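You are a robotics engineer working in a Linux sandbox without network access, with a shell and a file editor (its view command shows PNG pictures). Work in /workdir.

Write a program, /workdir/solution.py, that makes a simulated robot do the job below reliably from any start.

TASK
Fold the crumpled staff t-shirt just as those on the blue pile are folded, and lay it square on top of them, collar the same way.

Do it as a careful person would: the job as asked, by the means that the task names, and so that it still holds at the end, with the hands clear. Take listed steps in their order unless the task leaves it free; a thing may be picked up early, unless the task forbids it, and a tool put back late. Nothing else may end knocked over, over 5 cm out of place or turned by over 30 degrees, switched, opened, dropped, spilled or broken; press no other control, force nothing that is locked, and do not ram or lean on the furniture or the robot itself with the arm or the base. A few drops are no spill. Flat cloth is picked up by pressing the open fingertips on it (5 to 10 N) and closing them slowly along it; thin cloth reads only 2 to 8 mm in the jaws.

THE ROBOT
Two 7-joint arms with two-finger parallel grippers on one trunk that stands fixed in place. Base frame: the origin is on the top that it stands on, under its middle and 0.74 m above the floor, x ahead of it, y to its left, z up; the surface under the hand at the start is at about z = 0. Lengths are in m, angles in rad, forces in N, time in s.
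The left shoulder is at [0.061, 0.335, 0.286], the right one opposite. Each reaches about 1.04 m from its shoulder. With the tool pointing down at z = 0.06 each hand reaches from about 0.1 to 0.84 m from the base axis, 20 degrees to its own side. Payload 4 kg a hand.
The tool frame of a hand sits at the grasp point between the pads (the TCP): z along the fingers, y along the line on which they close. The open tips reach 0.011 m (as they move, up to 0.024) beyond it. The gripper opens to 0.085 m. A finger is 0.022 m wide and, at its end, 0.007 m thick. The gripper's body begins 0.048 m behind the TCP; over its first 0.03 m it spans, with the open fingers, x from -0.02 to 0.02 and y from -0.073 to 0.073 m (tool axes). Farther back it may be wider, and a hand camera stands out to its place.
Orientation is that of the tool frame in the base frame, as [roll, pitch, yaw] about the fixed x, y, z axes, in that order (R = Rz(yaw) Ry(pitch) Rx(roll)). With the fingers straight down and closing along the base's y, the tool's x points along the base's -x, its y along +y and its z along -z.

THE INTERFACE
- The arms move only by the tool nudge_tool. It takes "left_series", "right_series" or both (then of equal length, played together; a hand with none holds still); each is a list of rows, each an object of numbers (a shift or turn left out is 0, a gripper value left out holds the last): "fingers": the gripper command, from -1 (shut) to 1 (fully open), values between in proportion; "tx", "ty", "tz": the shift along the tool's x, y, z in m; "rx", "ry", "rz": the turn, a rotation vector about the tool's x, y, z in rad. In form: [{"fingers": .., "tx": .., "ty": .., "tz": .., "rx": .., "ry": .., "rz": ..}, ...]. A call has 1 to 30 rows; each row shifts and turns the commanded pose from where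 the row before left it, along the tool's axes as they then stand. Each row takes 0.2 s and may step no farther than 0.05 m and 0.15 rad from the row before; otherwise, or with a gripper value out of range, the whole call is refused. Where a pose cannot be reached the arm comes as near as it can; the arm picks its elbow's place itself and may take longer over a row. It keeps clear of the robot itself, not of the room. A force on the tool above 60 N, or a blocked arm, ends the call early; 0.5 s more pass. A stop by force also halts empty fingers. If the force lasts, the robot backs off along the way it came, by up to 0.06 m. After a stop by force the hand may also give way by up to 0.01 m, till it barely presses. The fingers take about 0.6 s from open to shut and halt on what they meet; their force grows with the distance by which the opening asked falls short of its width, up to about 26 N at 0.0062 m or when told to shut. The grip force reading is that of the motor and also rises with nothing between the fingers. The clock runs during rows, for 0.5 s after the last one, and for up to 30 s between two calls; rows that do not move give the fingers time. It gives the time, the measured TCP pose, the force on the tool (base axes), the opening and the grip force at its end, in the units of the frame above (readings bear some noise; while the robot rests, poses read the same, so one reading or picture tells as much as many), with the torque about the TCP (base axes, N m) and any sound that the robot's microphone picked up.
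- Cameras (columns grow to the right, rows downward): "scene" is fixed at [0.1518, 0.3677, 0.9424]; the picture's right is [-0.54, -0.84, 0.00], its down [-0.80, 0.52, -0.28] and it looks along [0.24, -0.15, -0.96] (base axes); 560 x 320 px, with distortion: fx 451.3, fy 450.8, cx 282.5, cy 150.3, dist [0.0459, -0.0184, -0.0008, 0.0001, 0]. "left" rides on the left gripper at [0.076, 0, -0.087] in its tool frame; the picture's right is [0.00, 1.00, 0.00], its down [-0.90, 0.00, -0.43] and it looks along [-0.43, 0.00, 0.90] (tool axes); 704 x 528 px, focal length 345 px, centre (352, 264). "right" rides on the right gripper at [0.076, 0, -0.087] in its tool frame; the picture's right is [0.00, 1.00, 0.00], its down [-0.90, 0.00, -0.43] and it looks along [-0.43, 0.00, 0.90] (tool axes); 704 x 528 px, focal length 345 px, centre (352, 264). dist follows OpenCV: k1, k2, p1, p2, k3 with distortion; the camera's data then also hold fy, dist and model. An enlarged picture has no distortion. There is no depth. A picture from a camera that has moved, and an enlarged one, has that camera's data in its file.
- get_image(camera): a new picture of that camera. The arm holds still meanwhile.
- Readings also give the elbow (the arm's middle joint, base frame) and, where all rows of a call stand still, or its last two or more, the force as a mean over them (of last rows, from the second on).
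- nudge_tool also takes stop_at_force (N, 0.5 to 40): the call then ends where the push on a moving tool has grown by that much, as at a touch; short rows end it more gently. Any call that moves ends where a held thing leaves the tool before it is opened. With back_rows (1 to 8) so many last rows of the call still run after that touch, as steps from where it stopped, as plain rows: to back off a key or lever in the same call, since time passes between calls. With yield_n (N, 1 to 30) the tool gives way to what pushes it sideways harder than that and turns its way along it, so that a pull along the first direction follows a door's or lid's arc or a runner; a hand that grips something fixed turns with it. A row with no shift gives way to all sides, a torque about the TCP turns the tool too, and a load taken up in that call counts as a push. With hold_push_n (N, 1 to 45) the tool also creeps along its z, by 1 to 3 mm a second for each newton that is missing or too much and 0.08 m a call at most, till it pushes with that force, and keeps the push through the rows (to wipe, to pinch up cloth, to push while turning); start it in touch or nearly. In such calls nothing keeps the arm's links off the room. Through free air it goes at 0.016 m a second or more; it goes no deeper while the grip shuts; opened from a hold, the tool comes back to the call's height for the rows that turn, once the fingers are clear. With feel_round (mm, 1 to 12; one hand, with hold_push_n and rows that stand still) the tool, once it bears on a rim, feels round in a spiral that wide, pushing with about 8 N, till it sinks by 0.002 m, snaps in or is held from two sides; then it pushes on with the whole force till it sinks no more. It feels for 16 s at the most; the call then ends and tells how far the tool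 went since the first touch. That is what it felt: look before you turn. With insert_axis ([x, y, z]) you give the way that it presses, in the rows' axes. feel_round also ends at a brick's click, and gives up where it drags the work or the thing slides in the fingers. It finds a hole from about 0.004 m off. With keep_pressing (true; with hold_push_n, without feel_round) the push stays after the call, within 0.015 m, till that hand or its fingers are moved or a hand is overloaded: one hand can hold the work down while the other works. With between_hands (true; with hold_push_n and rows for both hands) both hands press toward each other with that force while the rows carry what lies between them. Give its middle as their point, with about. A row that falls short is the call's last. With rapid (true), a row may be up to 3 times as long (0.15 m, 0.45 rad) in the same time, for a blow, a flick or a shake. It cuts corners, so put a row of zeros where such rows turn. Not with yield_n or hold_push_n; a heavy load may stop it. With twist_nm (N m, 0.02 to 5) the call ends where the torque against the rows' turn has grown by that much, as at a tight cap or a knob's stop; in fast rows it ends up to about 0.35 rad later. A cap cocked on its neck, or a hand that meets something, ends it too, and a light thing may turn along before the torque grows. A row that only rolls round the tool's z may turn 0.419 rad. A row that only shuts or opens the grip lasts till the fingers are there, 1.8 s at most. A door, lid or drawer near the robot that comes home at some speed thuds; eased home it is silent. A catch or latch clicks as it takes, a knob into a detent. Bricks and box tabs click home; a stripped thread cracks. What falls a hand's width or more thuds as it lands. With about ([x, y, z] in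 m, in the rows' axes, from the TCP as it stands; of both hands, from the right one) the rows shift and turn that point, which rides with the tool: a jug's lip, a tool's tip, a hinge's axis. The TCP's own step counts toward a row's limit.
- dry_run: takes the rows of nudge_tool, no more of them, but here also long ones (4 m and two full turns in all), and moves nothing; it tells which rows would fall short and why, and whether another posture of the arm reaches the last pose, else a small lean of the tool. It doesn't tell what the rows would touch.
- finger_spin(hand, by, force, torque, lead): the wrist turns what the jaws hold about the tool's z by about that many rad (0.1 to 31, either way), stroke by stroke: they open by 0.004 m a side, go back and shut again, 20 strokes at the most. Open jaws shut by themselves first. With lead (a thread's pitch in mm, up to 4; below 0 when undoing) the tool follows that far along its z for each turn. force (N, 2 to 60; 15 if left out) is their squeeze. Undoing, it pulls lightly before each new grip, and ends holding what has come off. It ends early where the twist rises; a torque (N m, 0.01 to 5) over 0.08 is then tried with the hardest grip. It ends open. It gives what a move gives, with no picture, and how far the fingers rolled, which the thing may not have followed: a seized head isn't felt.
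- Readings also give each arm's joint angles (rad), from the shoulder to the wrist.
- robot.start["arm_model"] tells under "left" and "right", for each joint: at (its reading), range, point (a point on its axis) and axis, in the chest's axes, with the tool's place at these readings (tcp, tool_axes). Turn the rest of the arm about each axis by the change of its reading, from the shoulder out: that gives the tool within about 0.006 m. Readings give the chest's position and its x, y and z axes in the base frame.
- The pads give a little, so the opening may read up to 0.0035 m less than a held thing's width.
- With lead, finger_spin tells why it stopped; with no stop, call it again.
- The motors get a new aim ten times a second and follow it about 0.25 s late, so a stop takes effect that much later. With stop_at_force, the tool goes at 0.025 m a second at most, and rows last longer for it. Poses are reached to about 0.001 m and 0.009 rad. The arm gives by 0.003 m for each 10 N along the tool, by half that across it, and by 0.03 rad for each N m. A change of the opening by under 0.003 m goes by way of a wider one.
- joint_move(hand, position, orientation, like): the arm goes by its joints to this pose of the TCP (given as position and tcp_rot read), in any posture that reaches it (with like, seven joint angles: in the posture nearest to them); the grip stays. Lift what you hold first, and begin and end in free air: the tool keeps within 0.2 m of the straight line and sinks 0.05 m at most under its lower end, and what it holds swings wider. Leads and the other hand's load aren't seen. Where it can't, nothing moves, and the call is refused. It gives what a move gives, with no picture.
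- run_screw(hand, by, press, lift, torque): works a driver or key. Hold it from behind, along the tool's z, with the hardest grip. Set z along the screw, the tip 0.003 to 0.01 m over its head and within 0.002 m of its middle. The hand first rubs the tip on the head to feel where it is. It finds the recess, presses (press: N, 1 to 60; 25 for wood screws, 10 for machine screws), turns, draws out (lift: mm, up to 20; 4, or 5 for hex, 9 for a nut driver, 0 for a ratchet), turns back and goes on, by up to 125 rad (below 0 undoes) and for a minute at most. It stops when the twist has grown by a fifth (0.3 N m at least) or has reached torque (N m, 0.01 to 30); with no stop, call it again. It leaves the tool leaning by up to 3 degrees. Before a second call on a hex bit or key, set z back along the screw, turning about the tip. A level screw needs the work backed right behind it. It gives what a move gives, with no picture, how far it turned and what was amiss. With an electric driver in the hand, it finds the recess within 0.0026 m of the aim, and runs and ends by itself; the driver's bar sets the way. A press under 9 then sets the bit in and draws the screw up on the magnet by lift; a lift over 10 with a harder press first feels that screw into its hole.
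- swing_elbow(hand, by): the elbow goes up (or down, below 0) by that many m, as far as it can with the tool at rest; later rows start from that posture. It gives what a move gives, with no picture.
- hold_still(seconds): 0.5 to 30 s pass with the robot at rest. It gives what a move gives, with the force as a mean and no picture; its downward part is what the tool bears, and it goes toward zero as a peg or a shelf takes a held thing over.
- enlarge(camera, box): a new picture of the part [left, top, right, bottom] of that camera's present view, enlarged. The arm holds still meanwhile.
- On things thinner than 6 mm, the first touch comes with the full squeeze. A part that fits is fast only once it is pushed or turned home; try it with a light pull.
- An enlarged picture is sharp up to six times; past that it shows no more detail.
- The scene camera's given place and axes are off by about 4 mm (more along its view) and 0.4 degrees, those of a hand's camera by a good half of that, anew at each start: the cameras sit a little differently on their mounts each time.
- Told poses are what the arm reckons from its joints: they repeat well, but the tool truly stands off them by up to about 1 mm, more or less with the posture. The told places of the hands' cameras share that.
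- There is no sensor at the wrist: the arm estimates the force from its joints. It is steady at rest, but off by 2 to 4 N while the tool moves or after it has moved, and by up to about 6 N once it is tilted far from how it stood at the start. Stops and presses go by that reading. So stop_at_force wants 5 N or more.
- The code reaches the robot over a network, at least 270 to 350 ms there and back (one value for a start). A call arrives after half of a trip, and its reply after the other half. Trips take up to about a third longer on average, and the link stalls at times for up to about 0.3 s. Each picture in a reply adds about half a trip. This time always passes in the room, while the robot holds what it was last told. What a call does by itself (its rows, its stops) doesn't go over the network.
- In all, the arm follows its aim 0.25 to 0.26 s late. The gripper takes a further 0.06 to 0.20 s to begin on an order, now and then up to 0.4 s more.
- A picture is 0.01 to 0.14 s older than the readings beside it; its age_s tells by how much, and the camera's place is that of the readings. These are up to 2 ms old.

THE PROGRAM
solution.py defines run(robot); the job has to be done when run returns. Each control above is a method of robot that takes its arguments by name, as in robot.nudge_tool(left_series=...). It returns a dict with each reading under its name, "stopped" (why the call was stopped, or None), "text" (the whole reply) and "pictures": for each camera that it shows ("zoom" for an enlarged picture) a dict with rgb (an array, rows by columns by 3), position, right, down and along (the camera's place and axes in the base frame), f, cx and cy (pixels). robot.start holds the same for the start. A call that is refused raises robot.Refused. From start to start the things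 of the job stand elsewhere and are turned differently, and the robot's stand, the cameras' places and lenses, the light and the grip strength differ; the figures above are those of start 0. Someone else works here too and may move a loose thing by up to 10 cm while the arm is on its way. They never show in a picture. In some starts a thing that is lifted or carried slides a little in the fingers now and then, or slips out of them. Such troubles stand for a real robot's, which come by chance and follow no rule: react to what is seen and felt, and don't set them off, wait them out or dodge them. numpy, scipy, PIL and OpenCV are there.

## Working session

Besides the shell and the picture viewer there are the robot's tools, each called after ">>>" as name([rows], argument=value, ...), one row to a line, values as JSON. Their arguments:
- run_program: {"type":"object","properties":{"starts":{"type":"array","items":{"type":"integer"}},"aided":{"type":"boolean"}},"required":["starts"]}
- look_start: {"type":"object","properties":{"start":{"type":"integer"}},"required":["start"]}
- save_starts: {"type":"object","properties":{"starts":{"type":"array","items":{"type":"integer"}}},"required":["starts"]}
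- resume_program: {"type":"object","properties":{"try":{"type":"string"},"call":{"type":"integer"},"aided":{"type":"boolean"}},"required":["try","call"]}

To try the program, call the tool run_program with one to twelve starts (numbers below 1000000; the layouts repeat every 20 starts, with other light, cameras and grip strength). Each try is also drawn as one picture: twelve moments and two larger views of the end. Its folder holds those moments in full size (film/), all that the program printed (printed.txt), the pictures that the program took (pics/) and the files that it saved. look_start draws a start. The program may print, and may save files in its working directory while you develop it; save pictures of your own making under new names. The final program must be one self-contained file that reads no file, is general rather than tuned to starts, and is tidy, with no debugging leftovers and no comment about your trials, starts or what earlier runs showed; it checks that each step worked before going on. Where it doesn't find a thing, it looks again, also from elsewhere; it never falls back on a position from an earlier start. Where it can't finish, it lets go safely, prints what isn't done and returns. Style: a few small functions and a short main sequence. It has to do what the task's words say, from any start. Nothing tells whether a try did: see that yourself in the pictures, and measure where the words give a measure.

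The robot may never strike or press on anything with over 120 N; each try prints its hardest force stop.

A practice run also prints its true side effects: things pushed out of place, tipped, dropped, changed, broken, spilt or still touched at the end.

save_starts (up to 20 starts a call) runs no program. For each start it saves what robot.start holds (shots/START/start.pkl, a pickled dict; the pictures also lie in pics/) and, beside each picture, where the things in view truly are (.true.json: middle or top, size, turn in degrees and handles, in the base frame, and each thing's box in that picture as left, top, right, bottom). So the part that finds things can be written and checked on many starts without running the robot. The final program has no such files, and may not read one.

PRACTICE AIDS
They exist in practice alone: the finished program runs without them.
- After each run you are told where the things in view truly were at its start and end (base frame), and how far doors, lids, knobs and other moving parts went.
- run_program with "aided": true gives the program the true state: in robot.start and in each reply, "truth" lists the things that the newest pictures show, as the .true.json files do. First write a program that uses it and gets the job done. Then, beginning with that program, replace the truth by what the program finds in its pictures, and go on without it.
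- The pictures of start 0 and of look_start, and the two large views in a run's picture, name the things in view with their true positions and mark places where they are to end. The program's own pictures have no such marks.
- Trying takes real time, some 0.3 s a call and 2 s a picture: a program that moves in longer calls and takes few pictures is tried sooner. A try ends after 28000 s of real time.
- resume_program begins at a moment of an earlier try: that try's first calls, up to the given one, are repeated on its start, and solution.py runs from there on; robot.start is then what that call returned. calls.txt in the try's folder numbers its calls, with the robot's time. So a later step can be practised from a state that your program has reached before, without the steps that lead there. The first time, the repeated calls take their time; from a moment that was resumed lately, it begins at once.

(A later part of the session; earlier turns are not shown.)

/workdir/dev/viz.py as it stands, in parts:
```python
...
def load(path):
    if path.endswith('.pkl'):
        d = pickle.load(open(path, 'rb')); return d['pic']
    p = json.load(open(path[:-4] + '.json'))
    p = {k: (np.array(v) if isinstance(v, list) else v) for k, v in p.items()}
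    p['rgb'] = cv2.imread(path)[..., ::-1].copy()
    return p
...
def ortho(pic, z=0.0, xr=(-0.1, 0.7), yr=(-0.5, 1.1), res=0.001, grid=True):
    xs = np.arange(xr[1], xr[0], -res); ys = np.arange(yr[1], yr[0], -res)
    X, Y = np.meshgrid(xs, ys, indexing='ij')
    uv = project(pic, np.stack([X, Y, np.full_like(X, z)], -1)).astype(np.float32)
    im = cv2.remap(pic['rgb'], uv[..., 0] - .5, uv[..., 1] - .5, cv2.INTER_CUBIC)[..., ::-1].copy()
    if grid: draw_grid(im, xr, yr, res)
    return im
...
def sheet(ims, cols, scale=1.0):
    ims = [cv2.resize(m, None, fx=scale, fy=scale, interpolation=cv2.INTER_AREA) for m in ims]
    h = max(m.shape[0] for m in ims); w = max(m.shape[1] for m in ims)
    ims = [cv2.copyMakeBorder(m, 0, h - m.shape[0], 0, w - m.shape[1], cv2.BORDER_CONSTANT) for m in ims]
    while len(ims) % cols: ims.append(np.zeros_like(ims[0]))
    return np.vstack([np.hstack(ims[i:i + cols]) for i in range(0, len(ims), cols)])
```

>>> run_program(starts=[0,20,40], aided=true)

```text
start 0: the program ran to its end; ended at 25 s after 10 calls; force stops 0; side effects: none; picture: runs/006_start0/film.png
truly, at the start (base frame, m): crumpled staff t-shirt middle [0.281, 0.432, 0.022], its own corners (two of the hem, then the upper outer ends) [[0.177, 0.532, 0.002], [0.161, 0.4, 0.001], [0.17, 0.547, 0.025], [0.369, 0.436, 0.027]], the middle of its top edge [0.492, 0.52, 0.002], 27% lying open
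truly, at the end (base frame, m): crumpled staff t-shirt middle [0.366, 0.3, 0.014], its own corners (two of the hem, then the upper outer ends) [[0.249, 0.54, 0.008], [0.188, 0.384, 0.002], [0.461, 0.508, 0.002], [0.46, 0.213, 0.025]], the middle of its top edge [0.587, 0.145, 0.002], 39% lying open
[ready] real 6 t 5.3
    l [0.4497, 0.4806, 0.2505] F [1.0, 0.2, 0.3] open 0.0853 0.0 q [-0.12, 0.1, 0.36, 2.02, -0.21, 0.7, 0.26]
    r [0.4505, -0.1014, 0.4508] F [2.4, -1.1, 0.4] open 0.0853 0.1 q [0.27, 0.2, 0.55, 1.96, -1.39, 1.56, 2.15]
[near] real 16 t 8.2
    l [0.5714, 0.4611, 0.0355] F [-0.1, 0.6, -0.7] open 0.0423 0.1 q [-0.24, 0.71, 0.04, 1.95, -0.44, 0.14, 0.52]
stopped stopped in row 4 (left hand): the force on the tool changed by as much as was asked; the commanded pose now lies on the row's line, as far along as the tool got
[touch] real 44 t 10.0
    l [0.5731, 0.4622, 0.0284] F [-0.1, 0.2, 1.9] open 0.0428 0.2 q [-0.27, 0.73, 0.02, 1.94, -0.44, 0.13, 0.54]
    ! stopped in row 4 (left hand): the force on the tool changed by as much as was asked; the commanded pose now lies on the row's line, as far along as the tool got
[pinch] real 87 t 12.8
    l [0.5741, 0.4618, 0.0296] F [0.0, -1.8, 8.3] open 0.0027 26.0 q [-0.26, 0.73, 0.03, 1.94, -0.44, 0.13, 0.53]
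[drag] real 158 t 16.8
    l [0.552, 0.0292, 0.0291] F [-0.1, 2.8, 13.9] open 0.0024 25.3 q [0.92, 0.84, 0.4, 1.72, -0.24, 0.35, 0.23]
    r [0.4497, -0.1005, 0.4506] F [-0.7, -1.8, -0.3] open 0.0853 0.1 q [0.27, 0.2, 0.55, 1.96, -1.39, 1.57, 2.15]
[view] real 249 t 24.4
    l [0.4832, 0.2994, 0.5431] F [0.2, 0.5, 0.8] open 0.0848 0.1 q [1.07, -0.12, 0.8, 1.31, 0.21, 1.41, -0.21]
    r [0.4499, -0.1005, 0.4503] F [-0.3, -0.9, -0.3] open 0.0853 0.2 q [0.27, 0.2, 0.55, 1.96, -1.39, 1.57, 2.15]
    truth {'own_corners': [[0.249, 0.54, 0.008], [0.188, 0.384, 0.002], [0.461, 0.508, 0.002], [0.46, 0.213, 0.025]], 'neck': [0.587, 0.145, 0.002], 'top_z': 0.058, 'lies_open': 0.39}

start 20: the program ran to its end; ended at 32 s after 10 calls; force stops 0; side effects: none; picture: runs/006_start20/film.png
truly, at the start (base frame, m): crumpled staff t-shirt middle [0.281, 0.432, 0.022], its own corners (two of the hem, then the upper outer ends) [[0.177, 0.532, 0.002], [0.161, 0.4, 0.001], [0.17, 0.547, 0.025], [0.369, 0.436, 0.027]], the middle of its top edge [0.492, 0.52, 0.002], 27% lying open
truly, at the end (base frame, m): crumpled staff t-shirt middle [0.419, 0.235, 0.015], its own corners (two of the hem, then the upper outer ends) [[0.361, 0.449, 0.002], [0.191, 0.386, 0.002], [0.537, 0.401, 0.021], [0.5, 0.138, 0.022]], the middle of its top edge [0.607, 0.053, 0.002], 38% lying open
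[ready] real 6 t 5.3
    l [0.4492, 0.48, 0.2502] F [-0.1, 1.5, 0.5] open 0.0853 0.0 q [-0.35, 0.11, 0.09, 2.01, -0.15, 0.7, 0.19]
    r [0.4501, -0.1003, 0.451] F [-0.2, -3.3, 1.1] open 0.0853 0.0 q [0.26, 0.2, 0.54, 1.96, -1.38, 1.56, 2.15]
[near] real 16 t 8.2
    l [0.5196, 0.4558, 0.0354] F [0.0, 1.0, -0.7] open 0.0432 0.1 q [-0.26, 0.68, 0.04, 1.93, -0.13, 0.36, 0.22]
stopped stopped in row 5 (left hand): the force on the tool changed by as much as was asked; the commanded pose now lies on the row's line, as far along as the tool got
[touch] real 45 t 10.0
    l [0.5199, 0.4552, 0.0272] F [-0.5, 0.7, 1.4] open 0.0424 0.6 q [-0.26, 0.7, 0.03, 1.94, -0.13, 0.34, 0.23]
    ! stopped in row 5 (left hand): the force on the tool changed by as much as was asked; the commanded pose now lies on the row's line, as far along as the tool got
[pinch] real 176 t 18.0
    l [0.5207, 0.4547, 0.0283] F [-0.6, -0.2, 6.9] open 0.0043 7.2 q [-0.26, 0.7, 0.03, 1.93, -0.13, 0.34, 0.23]
[drag] real 256 t 22.5
    l [0.555, 0.001, 0.0304] F [-2.4, 7.6, 20.8] open 0.0041 5.9 q [0.87, 0.85, 0.27, 1.64, 0.1, 0.4, -0.12]
    r [0.4498, -0.0999, 0.4508] F [1.0, -3.0, 0.9] open 0.0853 0.0 q [0.26, 0.2, 0.54, 1.96, -1.38, 1.56, 2.15]
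[view] real 345 t 31.2
    l [0.4858, 0.2986, 0.5361] F [-0.2, 0.6, 1.6] open 0.0853 0.0 q [0.64, -0.07, 0.48, 1.3, 0.11, 1.4, -0.14]
    r [0.4499, -0.0999, 0.4506] F [0.1, -2.3, -0.9] open 0.0853 0.1 q [0.26, 0.2, 0.54, 1.96, -1.38, 1.56, 2.15]
    truth {'own_corners': [[0.361, 0.449, 0.002], [0.191, 0.386, 0.002], [0.537, 0.401, 0.021], [0.5, 0.138, 0.022]], 'neck': [0.607, 0.053, 0.002], 'top_z': 0.05, 'lies_open': 0.38}

start 40: the program ran to its end; ended at 34 s after 12 calls; force stops 0; side effects: none; picture: runs/006_start40/film.png
truly, at the start (base frame, m): crumpled staff t-shirt middle [0.281, 0.432, 0.022], its own corners (two of the hem, then the upper outer ends) [[0.177, 0.532, 0.002], [0.161, 0.4, 0.001], [0.17, 0.547, 0.025], [0.369, 0.436, 0.027]], the middle of its top edge [0.492, 0.52, 0.002], 27% lying open; folded staff t-shirt middle [0.195, 0.802, 0.029], turned -89.0 degrees; folded staff t-shirt middle [0.201, 0.794, 0.009], turned -91.0 degrees
truly, at the end (base frame, m): crumpled staff t-shirt middle [0.51, 0.242, 0.021], its own corners (two of the hem, then the upper outer ends) [[0.52, 0.349, 0.002], [0.52, 0.411, 0.002], [0.399, 0.19, 0.001], [0.6, 0.186, 0.001]], the middle of its top edge [0.48, 0.022, 0.015], 28% lying open
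[ready] real 7 t 5.3
    l [0.4495, 0.4801, 0.25] F [0.1, -0.5, -0.3] open 0.0851 0.1 q [-0.69, 0.12, -0.28, 2.0, -0.08, 0.68, 0.12]
    r [0.4501, -0.1004, 0.4498] F [-4.7, -0.5, -0.3] open 0.0851 0.0 q [0.28, 0.2, 0.56, 1.97, -1.39, 1.57, 2.15]
[near] real 16 t 8.3
    l [0.4897, 0.4996, 0.0347] F [0.9, 0.4, -0.8] open 0.0425 0.1 q [-0.55, 0.75, -0.26, 1.78, 0.28, 0.65, 0.31]
stopped stopped in row 5 (left hand): the force on the tool changed by as much as was asked; the commanded pose now lies on the row's line, as far along as the tool got
[touch] real 37 t 10.1
    l [0.4906, 0.5005, 0.0244] F [0.6, -1.5, 2.1] open 0.0425 0.6 q [-0.55, 0.77, -0.25, 1.78, 0.29, 0.62, 0.3]
    ! stopped in row 5 (left hand): the force on the tool changed by as much as was asked; the commanded pose now lies on the row's line, as far along as the tool got
[pinch] real 101 t 13.8
    l [0.4905, 0.5005, 0.0257] F [0.8, -0.6, 7.1] open 0.0022 24.7 q [-0.54, 0.76, -0.24, 1.79, 0.29, 0.61, 0.3]
[up] real 196 t 19.0
    l [0.4812, 0.4495, 0.797] F [-2.8, -1.1, -1.7] open 0.0022 24.8 q [-1.8, -0.19, -0.56, 1.22, -1.43, 1.48, 1.04]
    r [0.4501, -0.1003, 0.4498] F [-2.9, -0.4, 0.1] open 0.0851 0.1 q [0.28, 0.2, 0.56, 1.96, -1.39, 1.57, 2.15]
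    truth {'own_corners': [[0.551, 0.354, 0.138], [0.536, 0.42, 0.112], [0.442, 0.401, 0.425], [0.592, 0.413, 0.474]], 'neck': [0.518, 0.45, 0.776], 'top_z': 0.809, 'lies_open': 0.08}
[lay] real 295 t 25.1
    l [0.4778, 0.0279, 0.0309] F [-1.3, 1.1, 8.6] open 0.0022 24.4 q [-1.8, -1.32, -1.67, 1.96, -1.71, 1.3, 1.35]
    r [0.4499, -0.1003, 0.45] F [-2.9, -1.1, 0.1] open 0.0851 0.0 q [0.28, 0.2, 0.56, 1.96, -1.39, 1.57, 2.15]
[view] real 384 t 33.1
    l [0.4779, 0.3009, 0.5449] F [-0.7, -0.2, -1.5] open 0.0851 0.2 q [-1.97, -0.57, -0.89, 1.28, -0.94, 1.79, 0.68]
    r [0.45, -0.1003, 0.4498] F [-2.2, -1.7, -0.5] open 0.0851 0.1 q [0.28, 0.2, 0.56, 1.96, -1.39, 1.57, 2.15]
    truth {'own_corners': [[0.52, 0.349, 0.002], [0.52, 0.411, 0.002], [0.399, 0.19, 0.001], [0.6, 0.186, 0.001]], 'neck': [0.48, 0.022, 0.015], 'top_z': 0.074, 'lies_open': 0.28}
```

```bash
cd /workdir; ls runs; for d in runs/005_start0 runs/00*_start20 runs/00*_start40; do echo == $d; cut -c1-220 $d/printed.txt; done
```

```text
002_start1
003_start0
004_start0
006_start0
006_start20
006_start40
== runs/005_start0
== runs/006_start20
[ready] real 6 t 5.3
    l [0.4492, 0.48, 0.2502] F [-0.1, 1.5, 0.5] open 0.0853 0.0 q [-0.35, 0.11, 0.09, 2.01, -0.15, 0.7, 0.19]
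    r [0.4501, -0.1003, 0.451] F [-0.2, -3.3, 1.1] open 0.0853 0.0 q [0.26, 0.2, 0.54, 1.96, -1.38, 1.56, 2.15]
[near] real 16 t 8.2
    l [0.5196, 0.4558, 0.0354] F [0.0, 1.0, -0.7] open 0.0432 0.1 q [-0.26, 0.68, 0.04, 1.93, -0.13, 0.36, 0.22]
stopped stopped in row 5 (left hand): the force on the tool changed by as much as was asked; the commanded pose now lies on the row's line, as far along as the tool got
[touch] real 45 t 10.0
    l [0.5199, 0.4552, 0.0272] F [-0.5, 0.7, 1.4] open 0.0424 0.6 q [-0.26, 0.7, 0.03, 1.94, -0.13, 0.34, 0.23]
    ! stopped in row 5 (left hand): the force on the tool changed by as much as was asked; the commanded pose now lies on the row's line, as far along as the tool got
[pinch] real 176 t 18.0
    l [0.5207, 0.4547, 0.0283] F [-0.6, -0.2, 6.9] open 0.0043 7.2 q [-0.26, 0.7, 0.03, 1.93, -0.13, 0.34, 0.23]
[drag] real 256 t 22.5
    l [0.555, 0.001, 0.0304] F [-2.4, 7.6, 20.8] open 0.0041 5.9 q [0.87, 0.85, 0.27, 1.64, 0.1, 0.4, -0.12]
    r [0.4498, -0.0999, 0.4508] F [1.0, -3.0, 0.9] open 0.0853 0.0 q [0.26, 0.2, 0.54, 1.96, -1.38, 1.56, 2.15]
[view] real 345 t 31.2
    l [0.4858, 0.2986, 0.5361] F [-0.2, 0.6, 1.6] open 0.0853 0.0 q [0.64, -0.07, 0.48, 1.3, 0.11, 1.4, -0.14]
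    r [0.4499, -0.0999, 0.4506] F [0.1, -2.3, -0.9] open 0.0853 0.1 q [0.26, 0.2, 0.54, 1.96, -1.38, 1.56, 2.15]
    truth {'own_corners': [[0.361, 0.449, 0.002], [0.191, 0.386, 0.002], [0.537, 0.401, 0.021], [0.5, 0.138, 0.022]], 'neck': [0.607, 0.053, 0.002], 'top_z': 0.05, 'lies_open': 0.38}
== runs/006_start40
[ready] real 7 t 5.3
    l [0.4495, 0.4801, 0.25] F [0.1, -0.5, -0.3] open 0.0851 0.1 q [-0.69, 0.12, -0.28, 2.0, -0.08, 0.68, 0.12]
    r [0.4501, -0.1004, 0.4498] F [-4.7, -0.5, -0.3] open 0.0851 0.0 q [0.28, 0.2, 0.56, 1.97, -1.39, 1.57, 2.15]
[near] real 16 t 8.3
    l [0.4897, 0.4996, 0.0347] F [0.9, 0.4, -0.8] open 0.0425 0.1 q [-0.55, 0.75, -0.26, 1.78, 0.28, 0.65, 0.31]
stopped stopped in row 5 (left hand): the force on the tool changed by as much as was asked; the commanded pose now lies on the row's line, as far along as the tool got
[touch] real 37 t 10.1
    l [0.4906, 0.5005, 0.0244] F [0.6, -1.5, 2.1] open 0.0425 0.6 q [-0.55, 0.77, -0.25, 1.78, 0.29, 0.62, 0.3]
    ! stopped in row 5 (left hand): the force on the tool changed by as much as was asked; the commanded pose now lies on the row's line, as far along as the tool got
[pinch] real 101 t 13.8
    l [0.4905, 0.5005, 0.0257] F [0.8, -0.6, 7.1] open 0.0022 24.7 q [-0.54, 0.76, -0.24, 1.79, 0.29, 0.61, 0.3]
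[up] real 196 t 19.0
    l [0.4812, 0.4495, 0.797] F [-2.8, -1.1, -1.7] open 0.0022 24.8 q [-1.8, -0.19, -0.56, 1.22, -1.43, 1.48, 1.04]
    r [0.4501, -0.1003, 0.4498] F [-2.9, -0.4, 0.1] open 0.0851 0.1 q [0.28, 0.2, 0.56, 1.96, -1.39, 1.57, 2.15]
    truth {'own_corners': [[0.551, 0.354, 0.138], [0.536, 0.42, 0.112], [0.442, 0.401, 0.425], [0.592, 0.413, 0.474]], 'neck': [0.518, 0.45, 0.776], 'top_z': 0.809, 'lies_open': 0.08}
[lay] real 295 t 25.1
    l [0.4778, 0.0279, 0.0309] F [-1.3, 1.1, 8.6] open 0.0022 24.4 q [-1.8, -1.32, -1.67, 1.96, -1.71, 1.3, 1.35]
    r [0.4499, -0.1003, 0.45] F [-2.9, -1.1, 0.1] open 0.0851 0.0 q [0.28, 0.2, 0.56, 1.96, -1.39, 1.57, 2.15]
[view] real 384 t 33.1
    l [0.4779, 0.3009, 0.5449] F [-0.7, -0.2, -1.5] open 0.0851 0.2 q [-1.97, -0.57, -0.89, 1.28, -0.94, 1.79, 0.68]
    r [0.45, -0.1003, 0.4498] F [-2.2, -1.7, -0.5] open 0.0851 0.1 q [0.28, 0.2, 0.56, 1.96, -1.39, 1.57, 2.15]
    truth {'own_corners': [[0.52, 0.349, 0.002], [0.52, 0.411, 0.002], [0.399, 0.19, 0.001], [0.6, 0.186, 0.001]], 'neck': [0.48, 0.022, 0.015], 'top_z': 0.074, 'lies_open': 0.28}cut: runs/005_start0/printed.txt: No such file or directory
```

```bash
cd /workdir/dev; python3 -c "
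from viz import *
ims=[ortho(load(f'../runs/006_start{s}/p_top_left.pkl'),z=0.005,xr=(0.0,0.68),yr=(-0.15,0.75),res=0.0012) for s in (0,20,40)]
ims.append(load('../runs/006_start40/p_hang_right.pkl')['rgb'][...,::-1])
ims.append(load('../runs/006_start40/p_held_right.pkl')['rgb'][...,::-1])
ims.append(load('../runs/006_start20/p_held_right.pkl')['rgb'][...,::-1])
cv2.imwrite('o.png',sheet(ims,2))
"
```

```text
(no output)
```

View /workdir/dev/o.png

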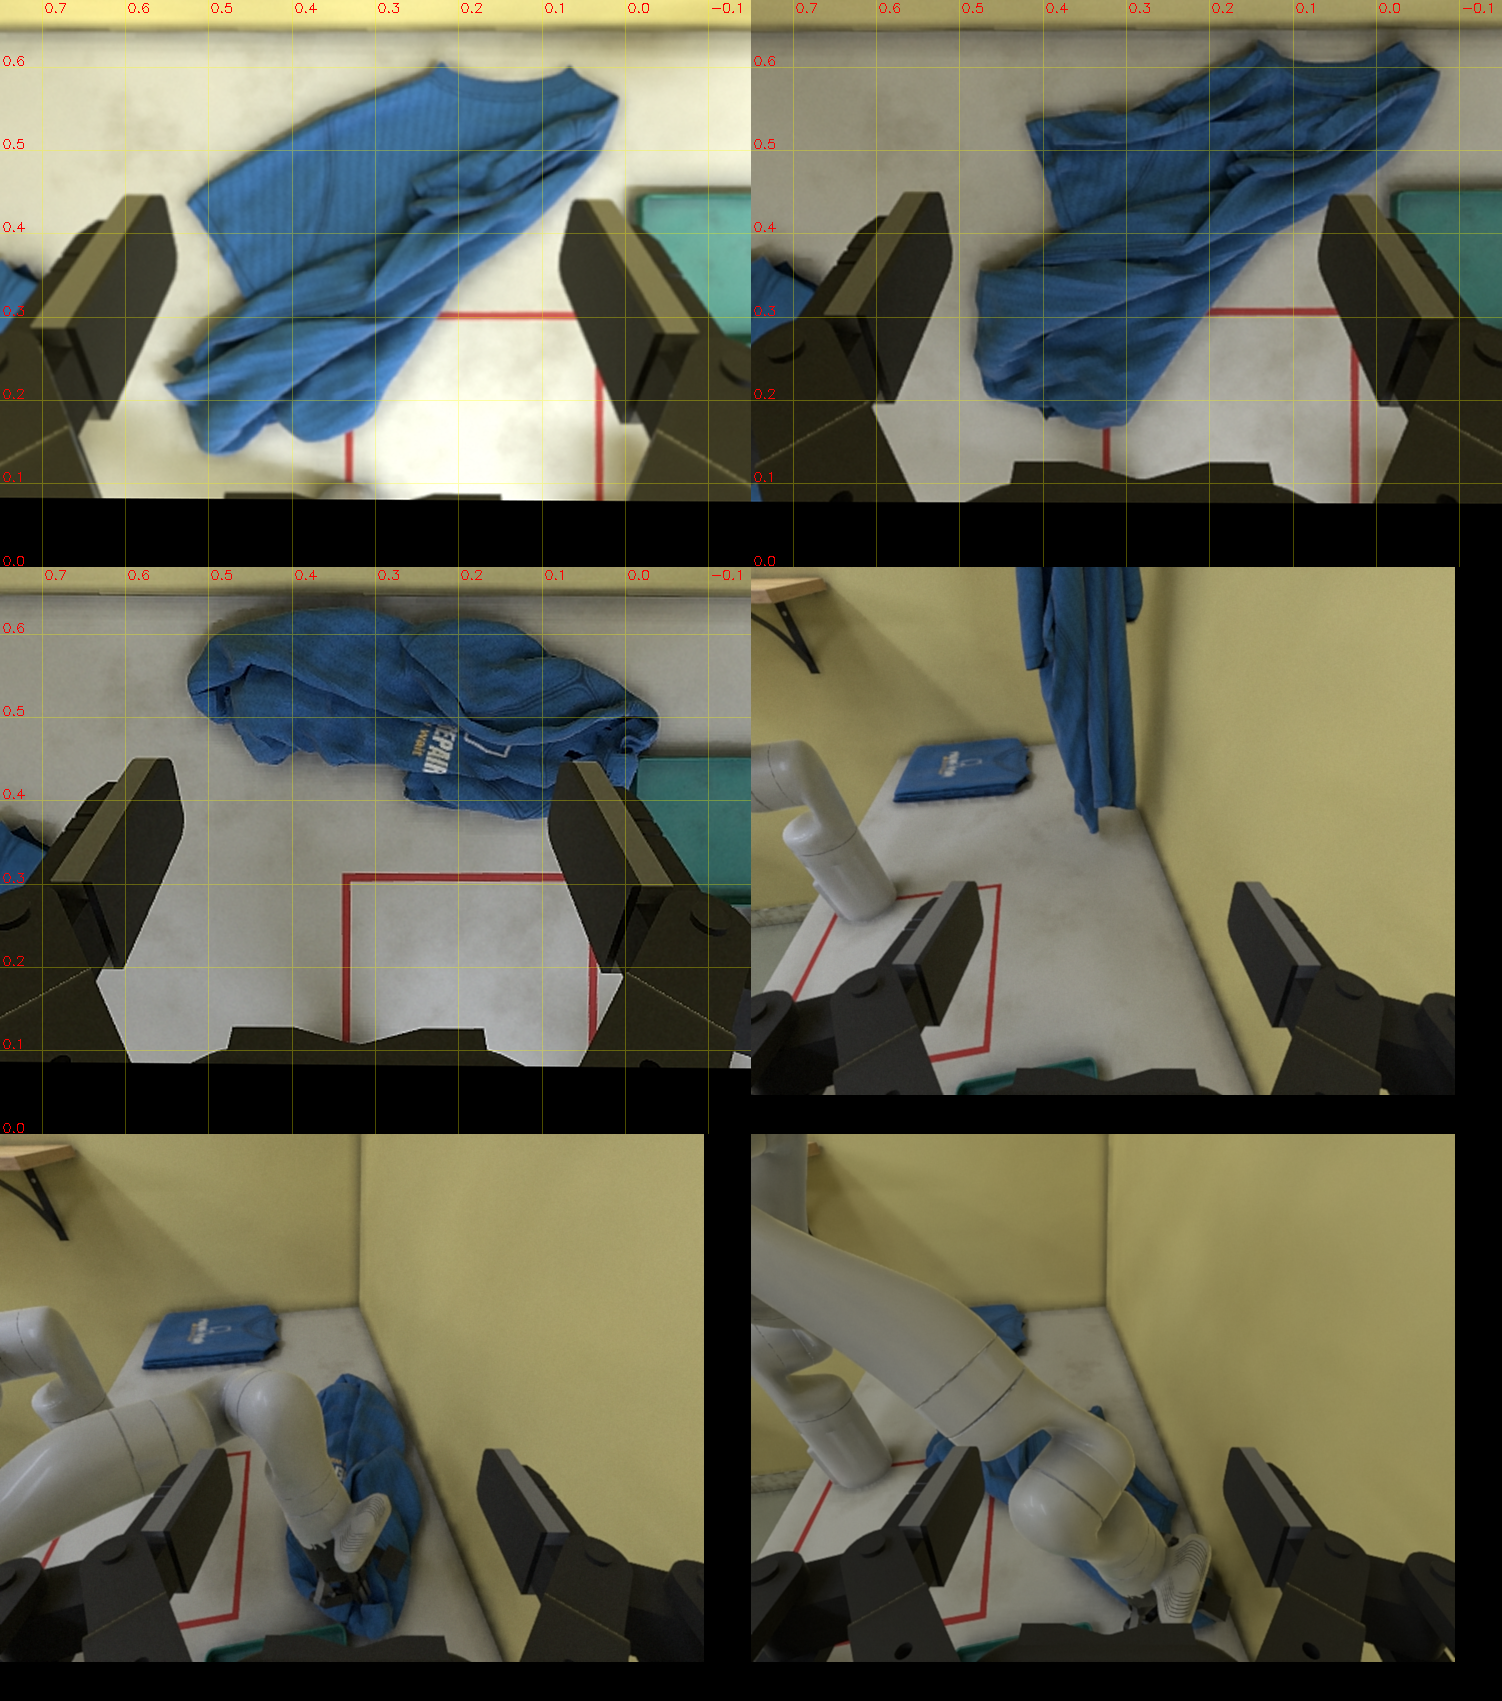

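```bash
cd /workdir/dev; cat > vis.py <<'EOF'
RES = 0.002
X_MAX, Y_MAX, ROWS, COLS = 0.72, 1.04, 420, 640

def project(pic, points):
    d = points - pic['position']
    depth = np.maximum(d @ pic['along'], 1e-6)
    return np.stack([d @ pic['right'] / depth * pic['f'] + pic['cx'] - 0.5, d @ pic['down'] / depth * pic['f'] + pic['cy'] - 0.5], -1)

def to_table(pic, pixels, z):
    uv = (np.asarray(pixels, float) + 0.5 - [pic['cx'], pic['cy']]) / pic['f']
    rays = pic['along'] + uv[..., :1] * pic['right'] + uv[..., 1:] * pic['down']
    return (pic['position'] + rays * (z - pic['position'][2]) / np.minimum(rays[..., 2:], -1e-6))[..., :2]

def balanced(pic):
    rgb = cv2.GaussianBlur(pic['rgb'].astype(np.float32), (0, 0), 0.8) + 1
    top, low = rgb.max(2), rgb.min(2)
    pale = (top - low < 0.3 * top) & (top > np.percentile(top, 50)) & (top < 250)
    return rgb / np.median(rgb[pale], axis=0)

def blue_mask(pic):
    r, g, b = np.moveaxis(balanced(pic), 2, 0)
    total = r + g + b + 0.05
    mask = ((b - r) / total > 0.14) & ((b - g) / total > 0.25 * (b - r) / total)
    return cv2.morphologyEx(mask.astype(np.uint8), cv2.MORPH_OPEN, np.ones((2, 2), np.uint8))

def resample(line, step=0.002):
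    closed = np.vstack([line, line[:1]])
    s = np.r_[0, np.cumsum(np.linalg.norm(np.diff(closed, axis=0), axis=1))]
    t = np.arange(0, s[-1], step)
    return np.stack([np.interp(t, s, closed[:, k]) for k in (0, 1)], 1)

def cross(a, b):
    return a[..., 0] * b[..., 1] - a[..., 1] * b[..., 0]

def area(outline):
    return cross(outline, np.roll(outline, -1, 0)).sum() / 2

def unit(v):
    return v / np.linalg.norm(v, axis=-1, keepdims=True)

def outlines(pic, z):
    found = []
    for c in cv2.findContours(blue_mask(pic), cv2.RETR_EXTERNAL, cv2.CHAIN_APPROX_NONE)[0]:
        if cv2.contourArea(c) > 1500:
            line = to_table(pic, gaussian_filter1d(c[:, 0].astype(float), 1.0, axis=0, mode='wrap'), z)
            if np.abs(line).max() < 2:
                found.append(resample(line if area(line) > 0 else line[::-1]))
    return found

def turning(outline, span):
    back, ahead = outline - np.roll(outline, span, 0), np.roll(outline, -span, 0) - outline
    return np.degrees(np.arctan2(cross(back, ahead), (back * ahead).sum(1)))

def corners(outline, span=7, least=35):
    turn = turning(outline, span)
    return np.flatnonzero((turn > least) & (turn == maximum_filter1d(turn, 2 * span + 1, mode='wrap')))

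def necklines(outline):
    found, n, sharp = [], len(outline), corners(outline)
    turn = turning(outline, 7)
    for i in sharp:
        for j in sharp:
            arc = outline[np.arange(i, i + (j - i) % n + 1) % n]
            chord = np.linalg.norm(arc[-1] - arc[0])
            if not (0.11 < chord < 0.19 and len(arc) < 110):
                continue
            along = (arc[-1] - arc[0]) / chord
            t, depth = (arc - arc[0]) @ along / chord, cross(along, arc - arc[0])
            bow = np.clip(4 * t * (1 - t), 0, None) ** 0.8
            sag = bow @ depth / (bow @ bow)
            misfit = np.sqrt(np.mean((depth - sag * bow) ** 2))
            cost = ((chord - 0.152) / 0.015) ** 2 + ((sag - 0.023) / 0.008) ** 2 + (misfit / 0.002) ** 2
            cost += sum((max(0, 70 - turn[k]) / 20) ** 2 for k in (i, j))
            found.append((cost, i, j, chord, sag, misfit, turn[i], turn[j]))
    return sorted(found)
EOF
cat > tv.py <<'EOF'
import sys
from viz import load, ortho, sheet
import numpy as np, cv2
from scipy.ndimage import gaussian_filter1d, maximum_filter1d
exec(open('vis.py').read())
ims = []
for f in sys.argv[1:]:
    pic = load(f); im = pic['rgb'][..., ::-1].copy()
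    P = lambda p: project(pic, np.c_[p, np.full(len(p), 0.005)]).round().astype(np.int32)
    out = []
    for o in outlines(pic, 0.005):
        cv2.polylines(im, [P(o)], True, (0, 255, 255))
        nl = necklines(o)
        out += [np.round(x, 3).tolist() for x in nl[:2]]
        if nl:
            for q in P(o[[nl[0][1], nl[0][2]]]): cv2.circle(im, tuple(map(int, q)), 5, (0, 0, 255), 2)
    print(f[-30:], out); ims.append(im)
cv2.imwrite('o.png', sheet(ims, 5, 0.45) if len(ims) > 6 else sheet(ims, 2))
EOF
python3 tv.py ../shots/{0..19}/pics/000_left.png ../runs/006_start{0,20,40}/p_top_left.pkl ../runs/003_start0/p_{b_left,a_right}.pkl ../shots/{16,6,17,9,18}/pics/000_right.png | cut -c1-190
```

```text
../shots/0/pics/000_left.png [[6.513, 85.0, 150.0, 0.126, 0.009, 0.001, 63.177, 107.863], [10.084, 206.0, 0.0, 0.17, -0.0, 0.0, 63.683, 84.971], [0.496, 225.0, 302.0, 0.144, 0.022, 0.001, 74
../shots/1/pics/000_left.png [[3.583, 94.0, 167.0, 0.14, 0.011, 0.002, 65.936, 122.603], [10.336, 167.0, 233.0, 0.132, -0.0, 0.0, 122.603, 62.799], [0.374, 224.0, 303.0, 0.146, 0.023, 0.001,
../shots/2/pics/000_left.png [[9.008, 189.0, 0.0, 0.142, -0.0, 0.0, 62.916, 87.911], [17.88, 68.0, 136.0, 0.125, -0.003, 0.004, 70.032, 113.929], [0.226, 196.0, 277.0, 0.15, 0.023, 0.001, 81
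../shots/3/pics/000_left.png [[4.193, 86.0, 157.0, 0.137, 0.01, 0.001, 64.511, 115.217], [11.256, 215.0, 0.0, 0.177, -0.0, 0.0, 63.517, 85.709], [0.545, 210.0, 287.0, 0.143, 0.022, 0.001, 78
../shots/4/pics/000_left.png [[2.746, 76.0, 157.0, 0.154, 0.013, 0.002, 65.714, 95.467], [15.37, 61.0, 157.0, 0.179, 0.004, 0.005, 45.063, 95.467], [0.895, 196.0, 271.0, 0.141, 0.018, 0.001,
../shots/5/pics/000_left.png [[1.61, 113.0, 192.0, 0.152, 0.014, 0.001, 68.145, 62.241], [8.73, 208.0, 288.0, 0.16, -0.0, 0.0, 73.894, 62.601], [1.541, 249.0, 324.0, 0.137, 0.023, 0.002, 75.
../shots/6/pics/000_left.png [[9.58, 161.0, 243.0, 0.164, -0.001, 0.0, 110.073, 62.746], [13.383, 243.0, 0.0, 0.119, -0.0, 0.0, 62.746, 86.28], [0.469, 223.0, 302.0, 0.145, 0.024, 0.001, 74.
../shots/7/pics/000_left.png [[2.198, 66.0, 147.0, 0.154, 0.014, 0.002, 66.599, 63.351], [7.935, 66.0, 129.0, 0.121, 0.012, 0.001, 66.599, 45.145], [0.956, 182.0, 259.0, 0.146, 0.017, 0.001,
../shots/8/pics/000_left.png [[8.975, 113.0, 0.0, 0.162, -0.0, 0.0, 64.124, 146.23], [13.892, 28.0, 98.0, 0.13, 0.001, 0.004, 71.25, 122.586], [1.009, 183.0, 258.0, 0.142, 0.018, 0.001, 75.9
../shots/9/pics/000_left.png [[1.989, 85.0, 164.0, 0.152, 0.014, 0.001, 63.83, 63.024], [53.966, 0.0, 85.0, 0.144, -0.031, 0.006, 85.857, 63.83], [2.125, 232.0, 303.0, 0.134, 0.017, 0.001, 7
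../shots/10/pics/000_left.png [[13.674, 118.0, 177.0, 0.118, -0.0, 0.0, 98.854, 62.803], [43.872, 0.0, 72.0, 0.126, -0.024, 0.005, 87.276, 60.945], [1.13, 225.0, 303.0, 0.142, 0.025, 0.002, 
../shots/11/pics/000_left.png [[2.083, 76.0, 156.0, 0.154, 0.014, 0.001, 63.902, 59.133], [47.483, 0.0, 76.0, 0.131, -0.025, 0.006, 83.528, 63.902], [1.842, 207.0, 280.0, 0.14, 0.016, 0.0, 7
../shots/12/pics/000_left.png [[12.923, 96.0, 0.0, 0.121, -0.0, 0.0, 62.347, 144.766], [33.66, 0.0, 79.0, 0.137, -0.02, 0.004, 144.766, 99.276], [0.21, 183.0, 265.0, 0.153, 0.023, 0.001, 76.
../shots/13/pics/000_left.png [[9.264, 213.0, 0.0, 0.144, -0.001, 0.0, 62.025, 88.57], [11.465, 150.0, 213.0, 0.126, -0.0, 0.0, 116.076, 62.025], [1.079, 227.0, 304.0, 0.142, 0.023, 0.002, 7
../shots/14/pics/000_left.png [[1.875, 80.0, 159.0, 0.152, 0.014, 0.001, 62.953, 63.435], [51.055, 366.0, 80.0, 0.136, -0.028, 0.006, 84.648, 62.953], [1.908, 234.0, 306.0, 0.135, 0.018, 0.0
../shots/15/pics/000_left.png [[1.716, 112.0, 191.0, 0.152, 0.014, 0.001, 66.96, 61.39], [8.542, 210.0, 288.0, 0.156, -0.0, 0.0, 80.739, 62.728], [2.062, 240.0, 312.0, 0.133, 0.021, 0.001, 7
../shots/16/pics/000_left.png [[8.964, 128.0, 0.0, 0.153, -0.001, 0.0, 62.287, 110.983], [21.661, 44.0, 104.0, 0.11, -0.004, 0.003, 70.888, 106.274], [0.232, 189.0, 268.0, 0.148, 0.021, 0.00
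../shots/17/pics/000_left.png [[0.185, 165.0, 245.0, 0.151, 0.02, 0.0, 79.966, 77.49], [10.178, 273.0, 349.0, 0.137, -0.0, 0.002, 66.748, 72.316]]
../shots/18/pics/000_left.png [[44.617, 0.0, 80.0, 0.136, -0.023, 0.006, 89.448, 67.089], [72.925, 106.0, 0.0, 0.165, -0.041, 0.006, 102.447, 89.448], [0.711, 217.0, 295.0, 0.143, 0.024, 0.0
../shots/19/pics/000_left.png [[1.778, 92.0, 171.0, 0.152, 0.014, 0.001, 67.142, 61.897], [17.036, 77.0, 171.0, 0.176, 0.005, 0.005, 38.626, 61.897], [0.9, 216.0, 291.0, 0.14, 0.02, 0.001, 7
runs/006_start0/p_top_left.pkl [[5.234, 336.0, 76.0, 0.15, 0.01, 0.002, 54.292, 49.936], [13.751, 320.0, 76.0, 0.178, 0.004, 0.004, 54.738, 49.936], [0.677, 759.0, 840.0, 0.154, 0.018, 0.001
uns/006_start20/p_top_left.pkl [[4.655, 367.0, 77.0, 0.148, 0.01, 0.002, 60.065, 58.395], [10.982, 166.0, 231.0, 0.116, 0.021, 0.004, 105.836, 56.759], [2.586, 845.0, 88.0, 0.167, 0.024, 0.0
uns/006_start40/p_top_left.pkl [[4.009, 340.0, 78.0, 0.15, 0.011, 0.002, 61.83, 59.4], [10.043, 340.0, 59.0, 0.114, 0.012, 0.001, 61.83, 44.859], [18.384, 316.0, 403.0, 0.17, -0.008, 0.002, 
./runs/003_start0/p_b_left.pkl [[1.035, 376.0, 451.0, 0.142, 0.018, 0.001, 73.337, 63.814], [22.792, 577.0, 670.0, 0.151, 0.023, 0.009, 40.413, 72.759], [3.11, 270.0, 349.0, 0.154, 0.012, 0.
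/runs/003_start0/p_a_right.pkl [[0.806, 369.0, 448.0, 0.143, 0.027, 0.001, 82.01, 74.559], [32.578, 344.0, 448.0, 0.188, 0.012, 0.01, 69.84, 74.559]]
../shots/16/pics/000_right.png []
../shots/6/pics/000_right.png [[17.247, 0.0, 67.0, 0.123, -0.004, 0.003, 78.74, 62.912]]
../shots/17/pics/000_right.png [[18.554, 0.0, 90.0, 0.16, -0.001, 0.006, 145.842, 42.516], [29.613, 221.0, 285.0, 0.117, -0.01, 0.004, 69.653, 39.579]]
../shots/9/pics/000_right.png []
../shots/18/pics/000_right.png [[22.997, 0.0, 104.0, 0.175, 0.006, 0.008, 112.685, 69.786]]
```

View /workdir/dev/o.png

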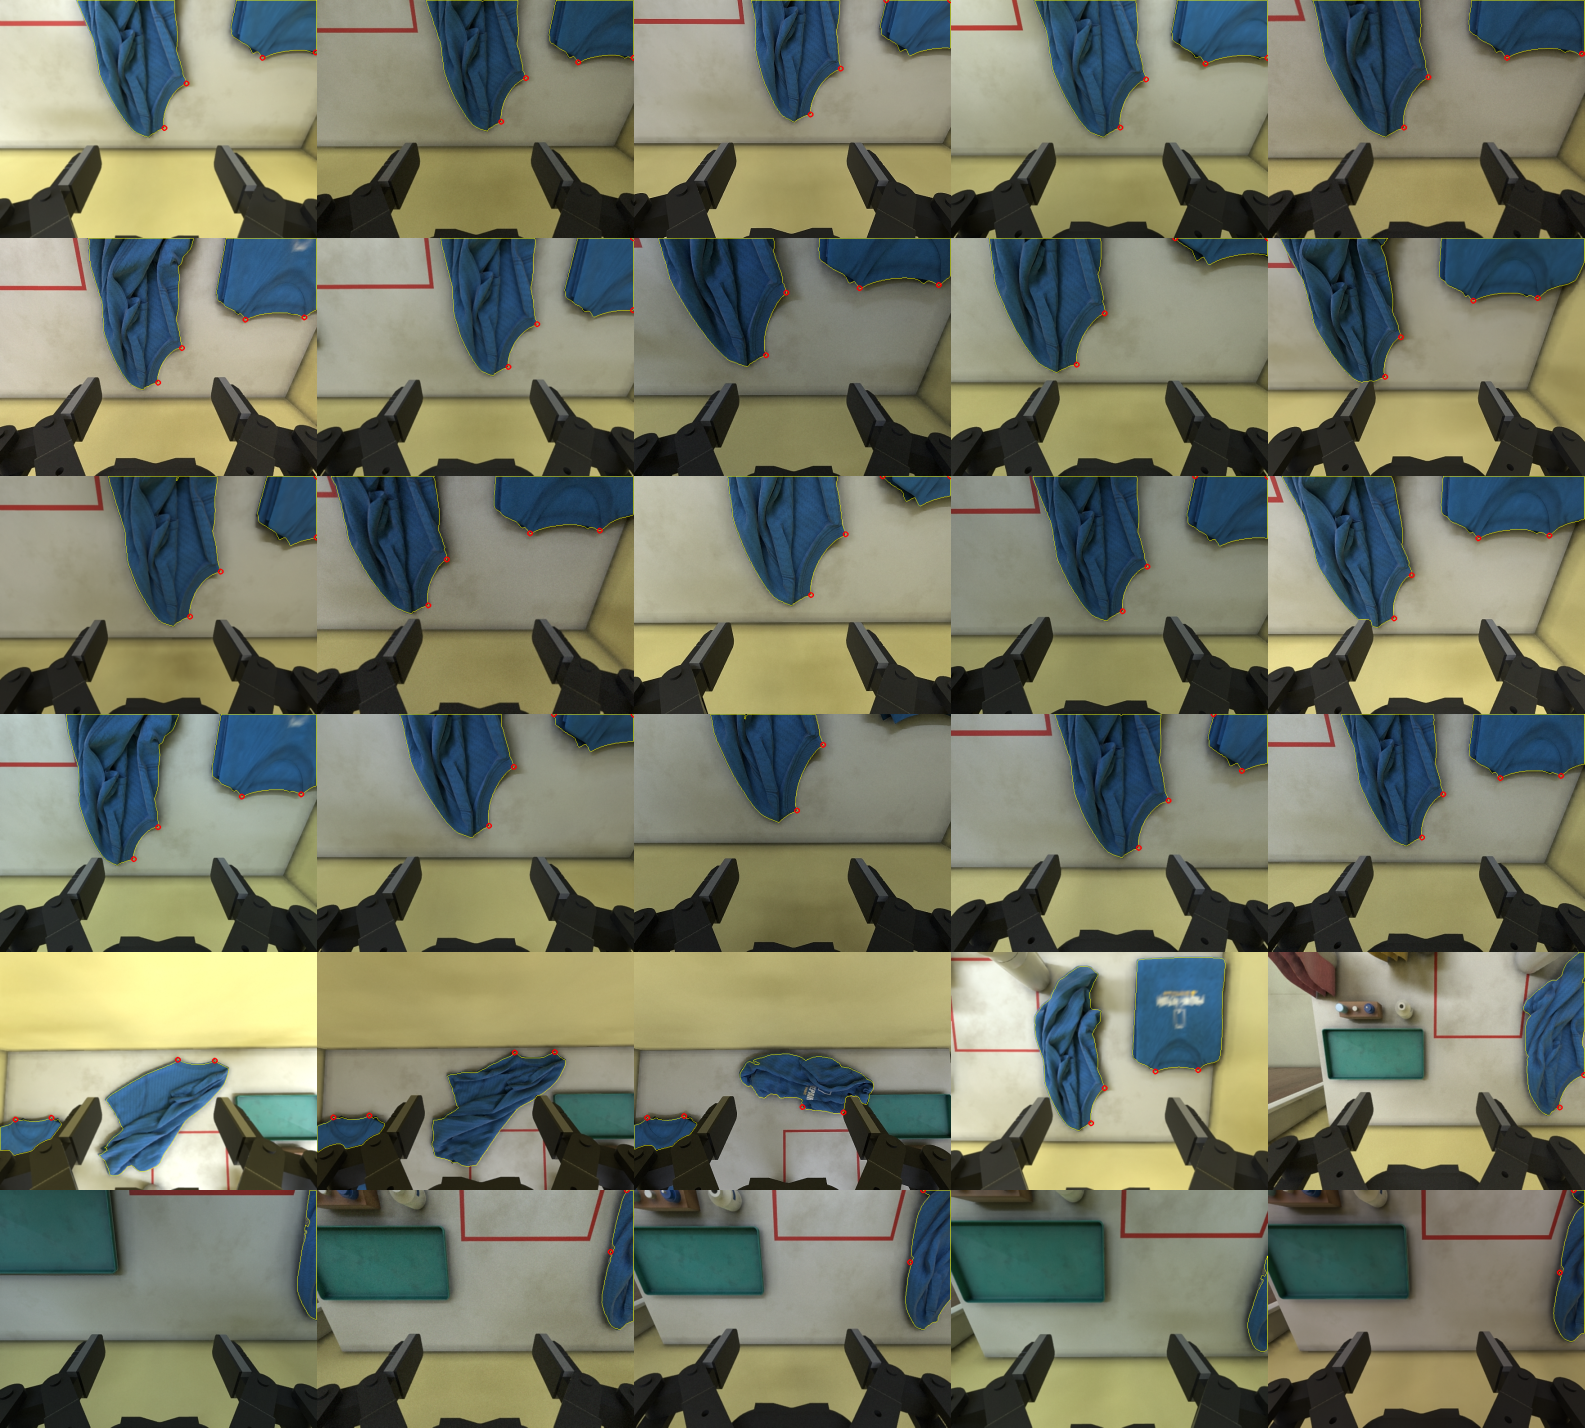

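```bash
cd /workdir/dev; cat > t.py <<'EOF'
from viz import *
def ray(pic,u,v): return pic['position'], pic['along']+(u-pic['cx'])/pic['f']*pic['right']+(v-pic['cy'])/pic['f']*pic['down']
def hit(pic,u,v,ax,val):
    o,d=ray(pic,u,v); return (o+d*(val-o[ax])/d[ax]).round(3)
p=load('../runs/004_start0/p_e_right.pkl')
print('shelf back corner',hit(p,203,240,1,.95),'bracket foot',hit(p,167,297,1,.95))
z=hit(p,203,240,1,.95)[2]; x=hit(p,203,240,1,.95)[0]
print('front corner', hit(p,184,240,0,x))
im=cv2.resize(p['rgb'][180:330,0:260,::-1],None,fx=4,fy=4,interpolation=cv2.INTER_CUBIC)
ims=[ortho(load(f'../shots/{i}/pics/000_left.png'),xr=(0.2,0.7),yr=(0.2,1.0),res=0.002).astype(float) for i in range(20)]
im2=[ortho(load(f'../shots/{i}/pics/000_right.png'),xr=(0.15,0.7),yr=(-0.4,0.4),res=0.002).astype(float) for i in range(20)]
cv2.imwrite('o.png',sheet([im,cv2.resize(np.vstack([np.mean(ims,0),np.mean(im2,0)]).astype(np.uint8),None,fx=1.5,fy=1.5)],2))
EOF
python3 t.py
```

```text
shelf back corner [-0.035  0.95   0.455] bracket foot [-0.169  0.95   0.265]
front corner [-0.035  0.834  0.461]
```

View /workdir/dev/o.png

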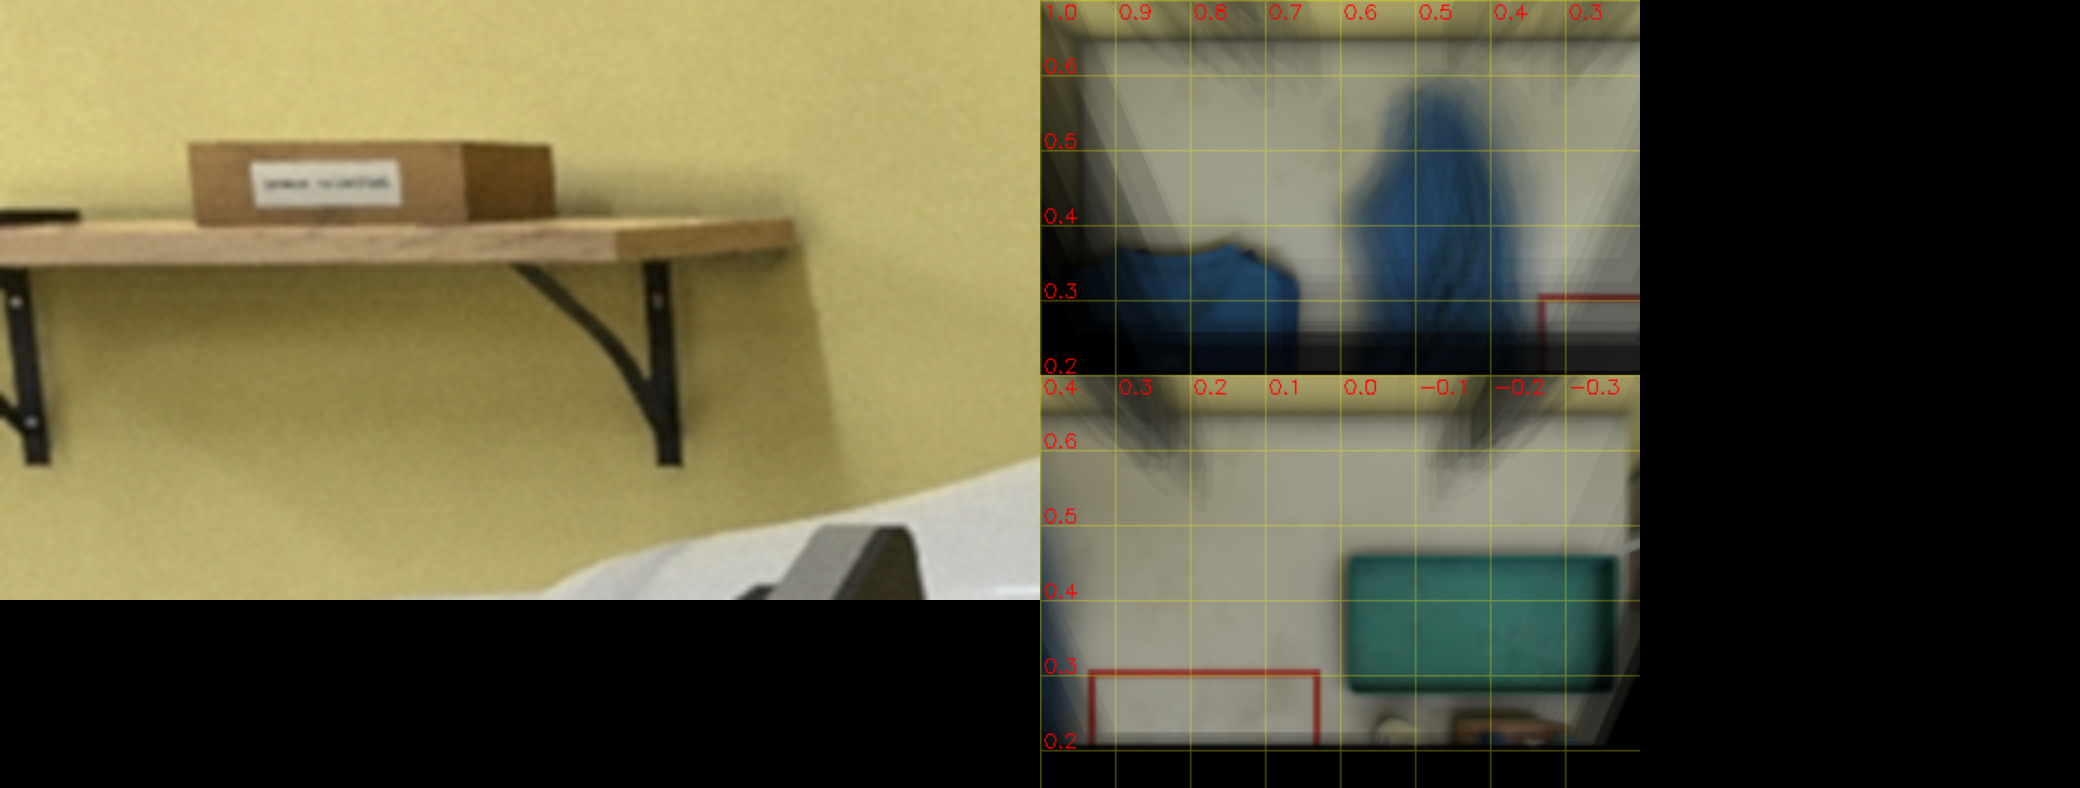

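```bash
cd /workdir/dev; python3 -c "
from viz import *
ims=[load(f'../shots/{i}/pics/000_scene.png')['rgb'][...,::-1] for i in (9,12,140,160,120,14)]
cv2.imwrite('o.png',sheet(ims,2,1.4))
"
```

```text
(no output)
```

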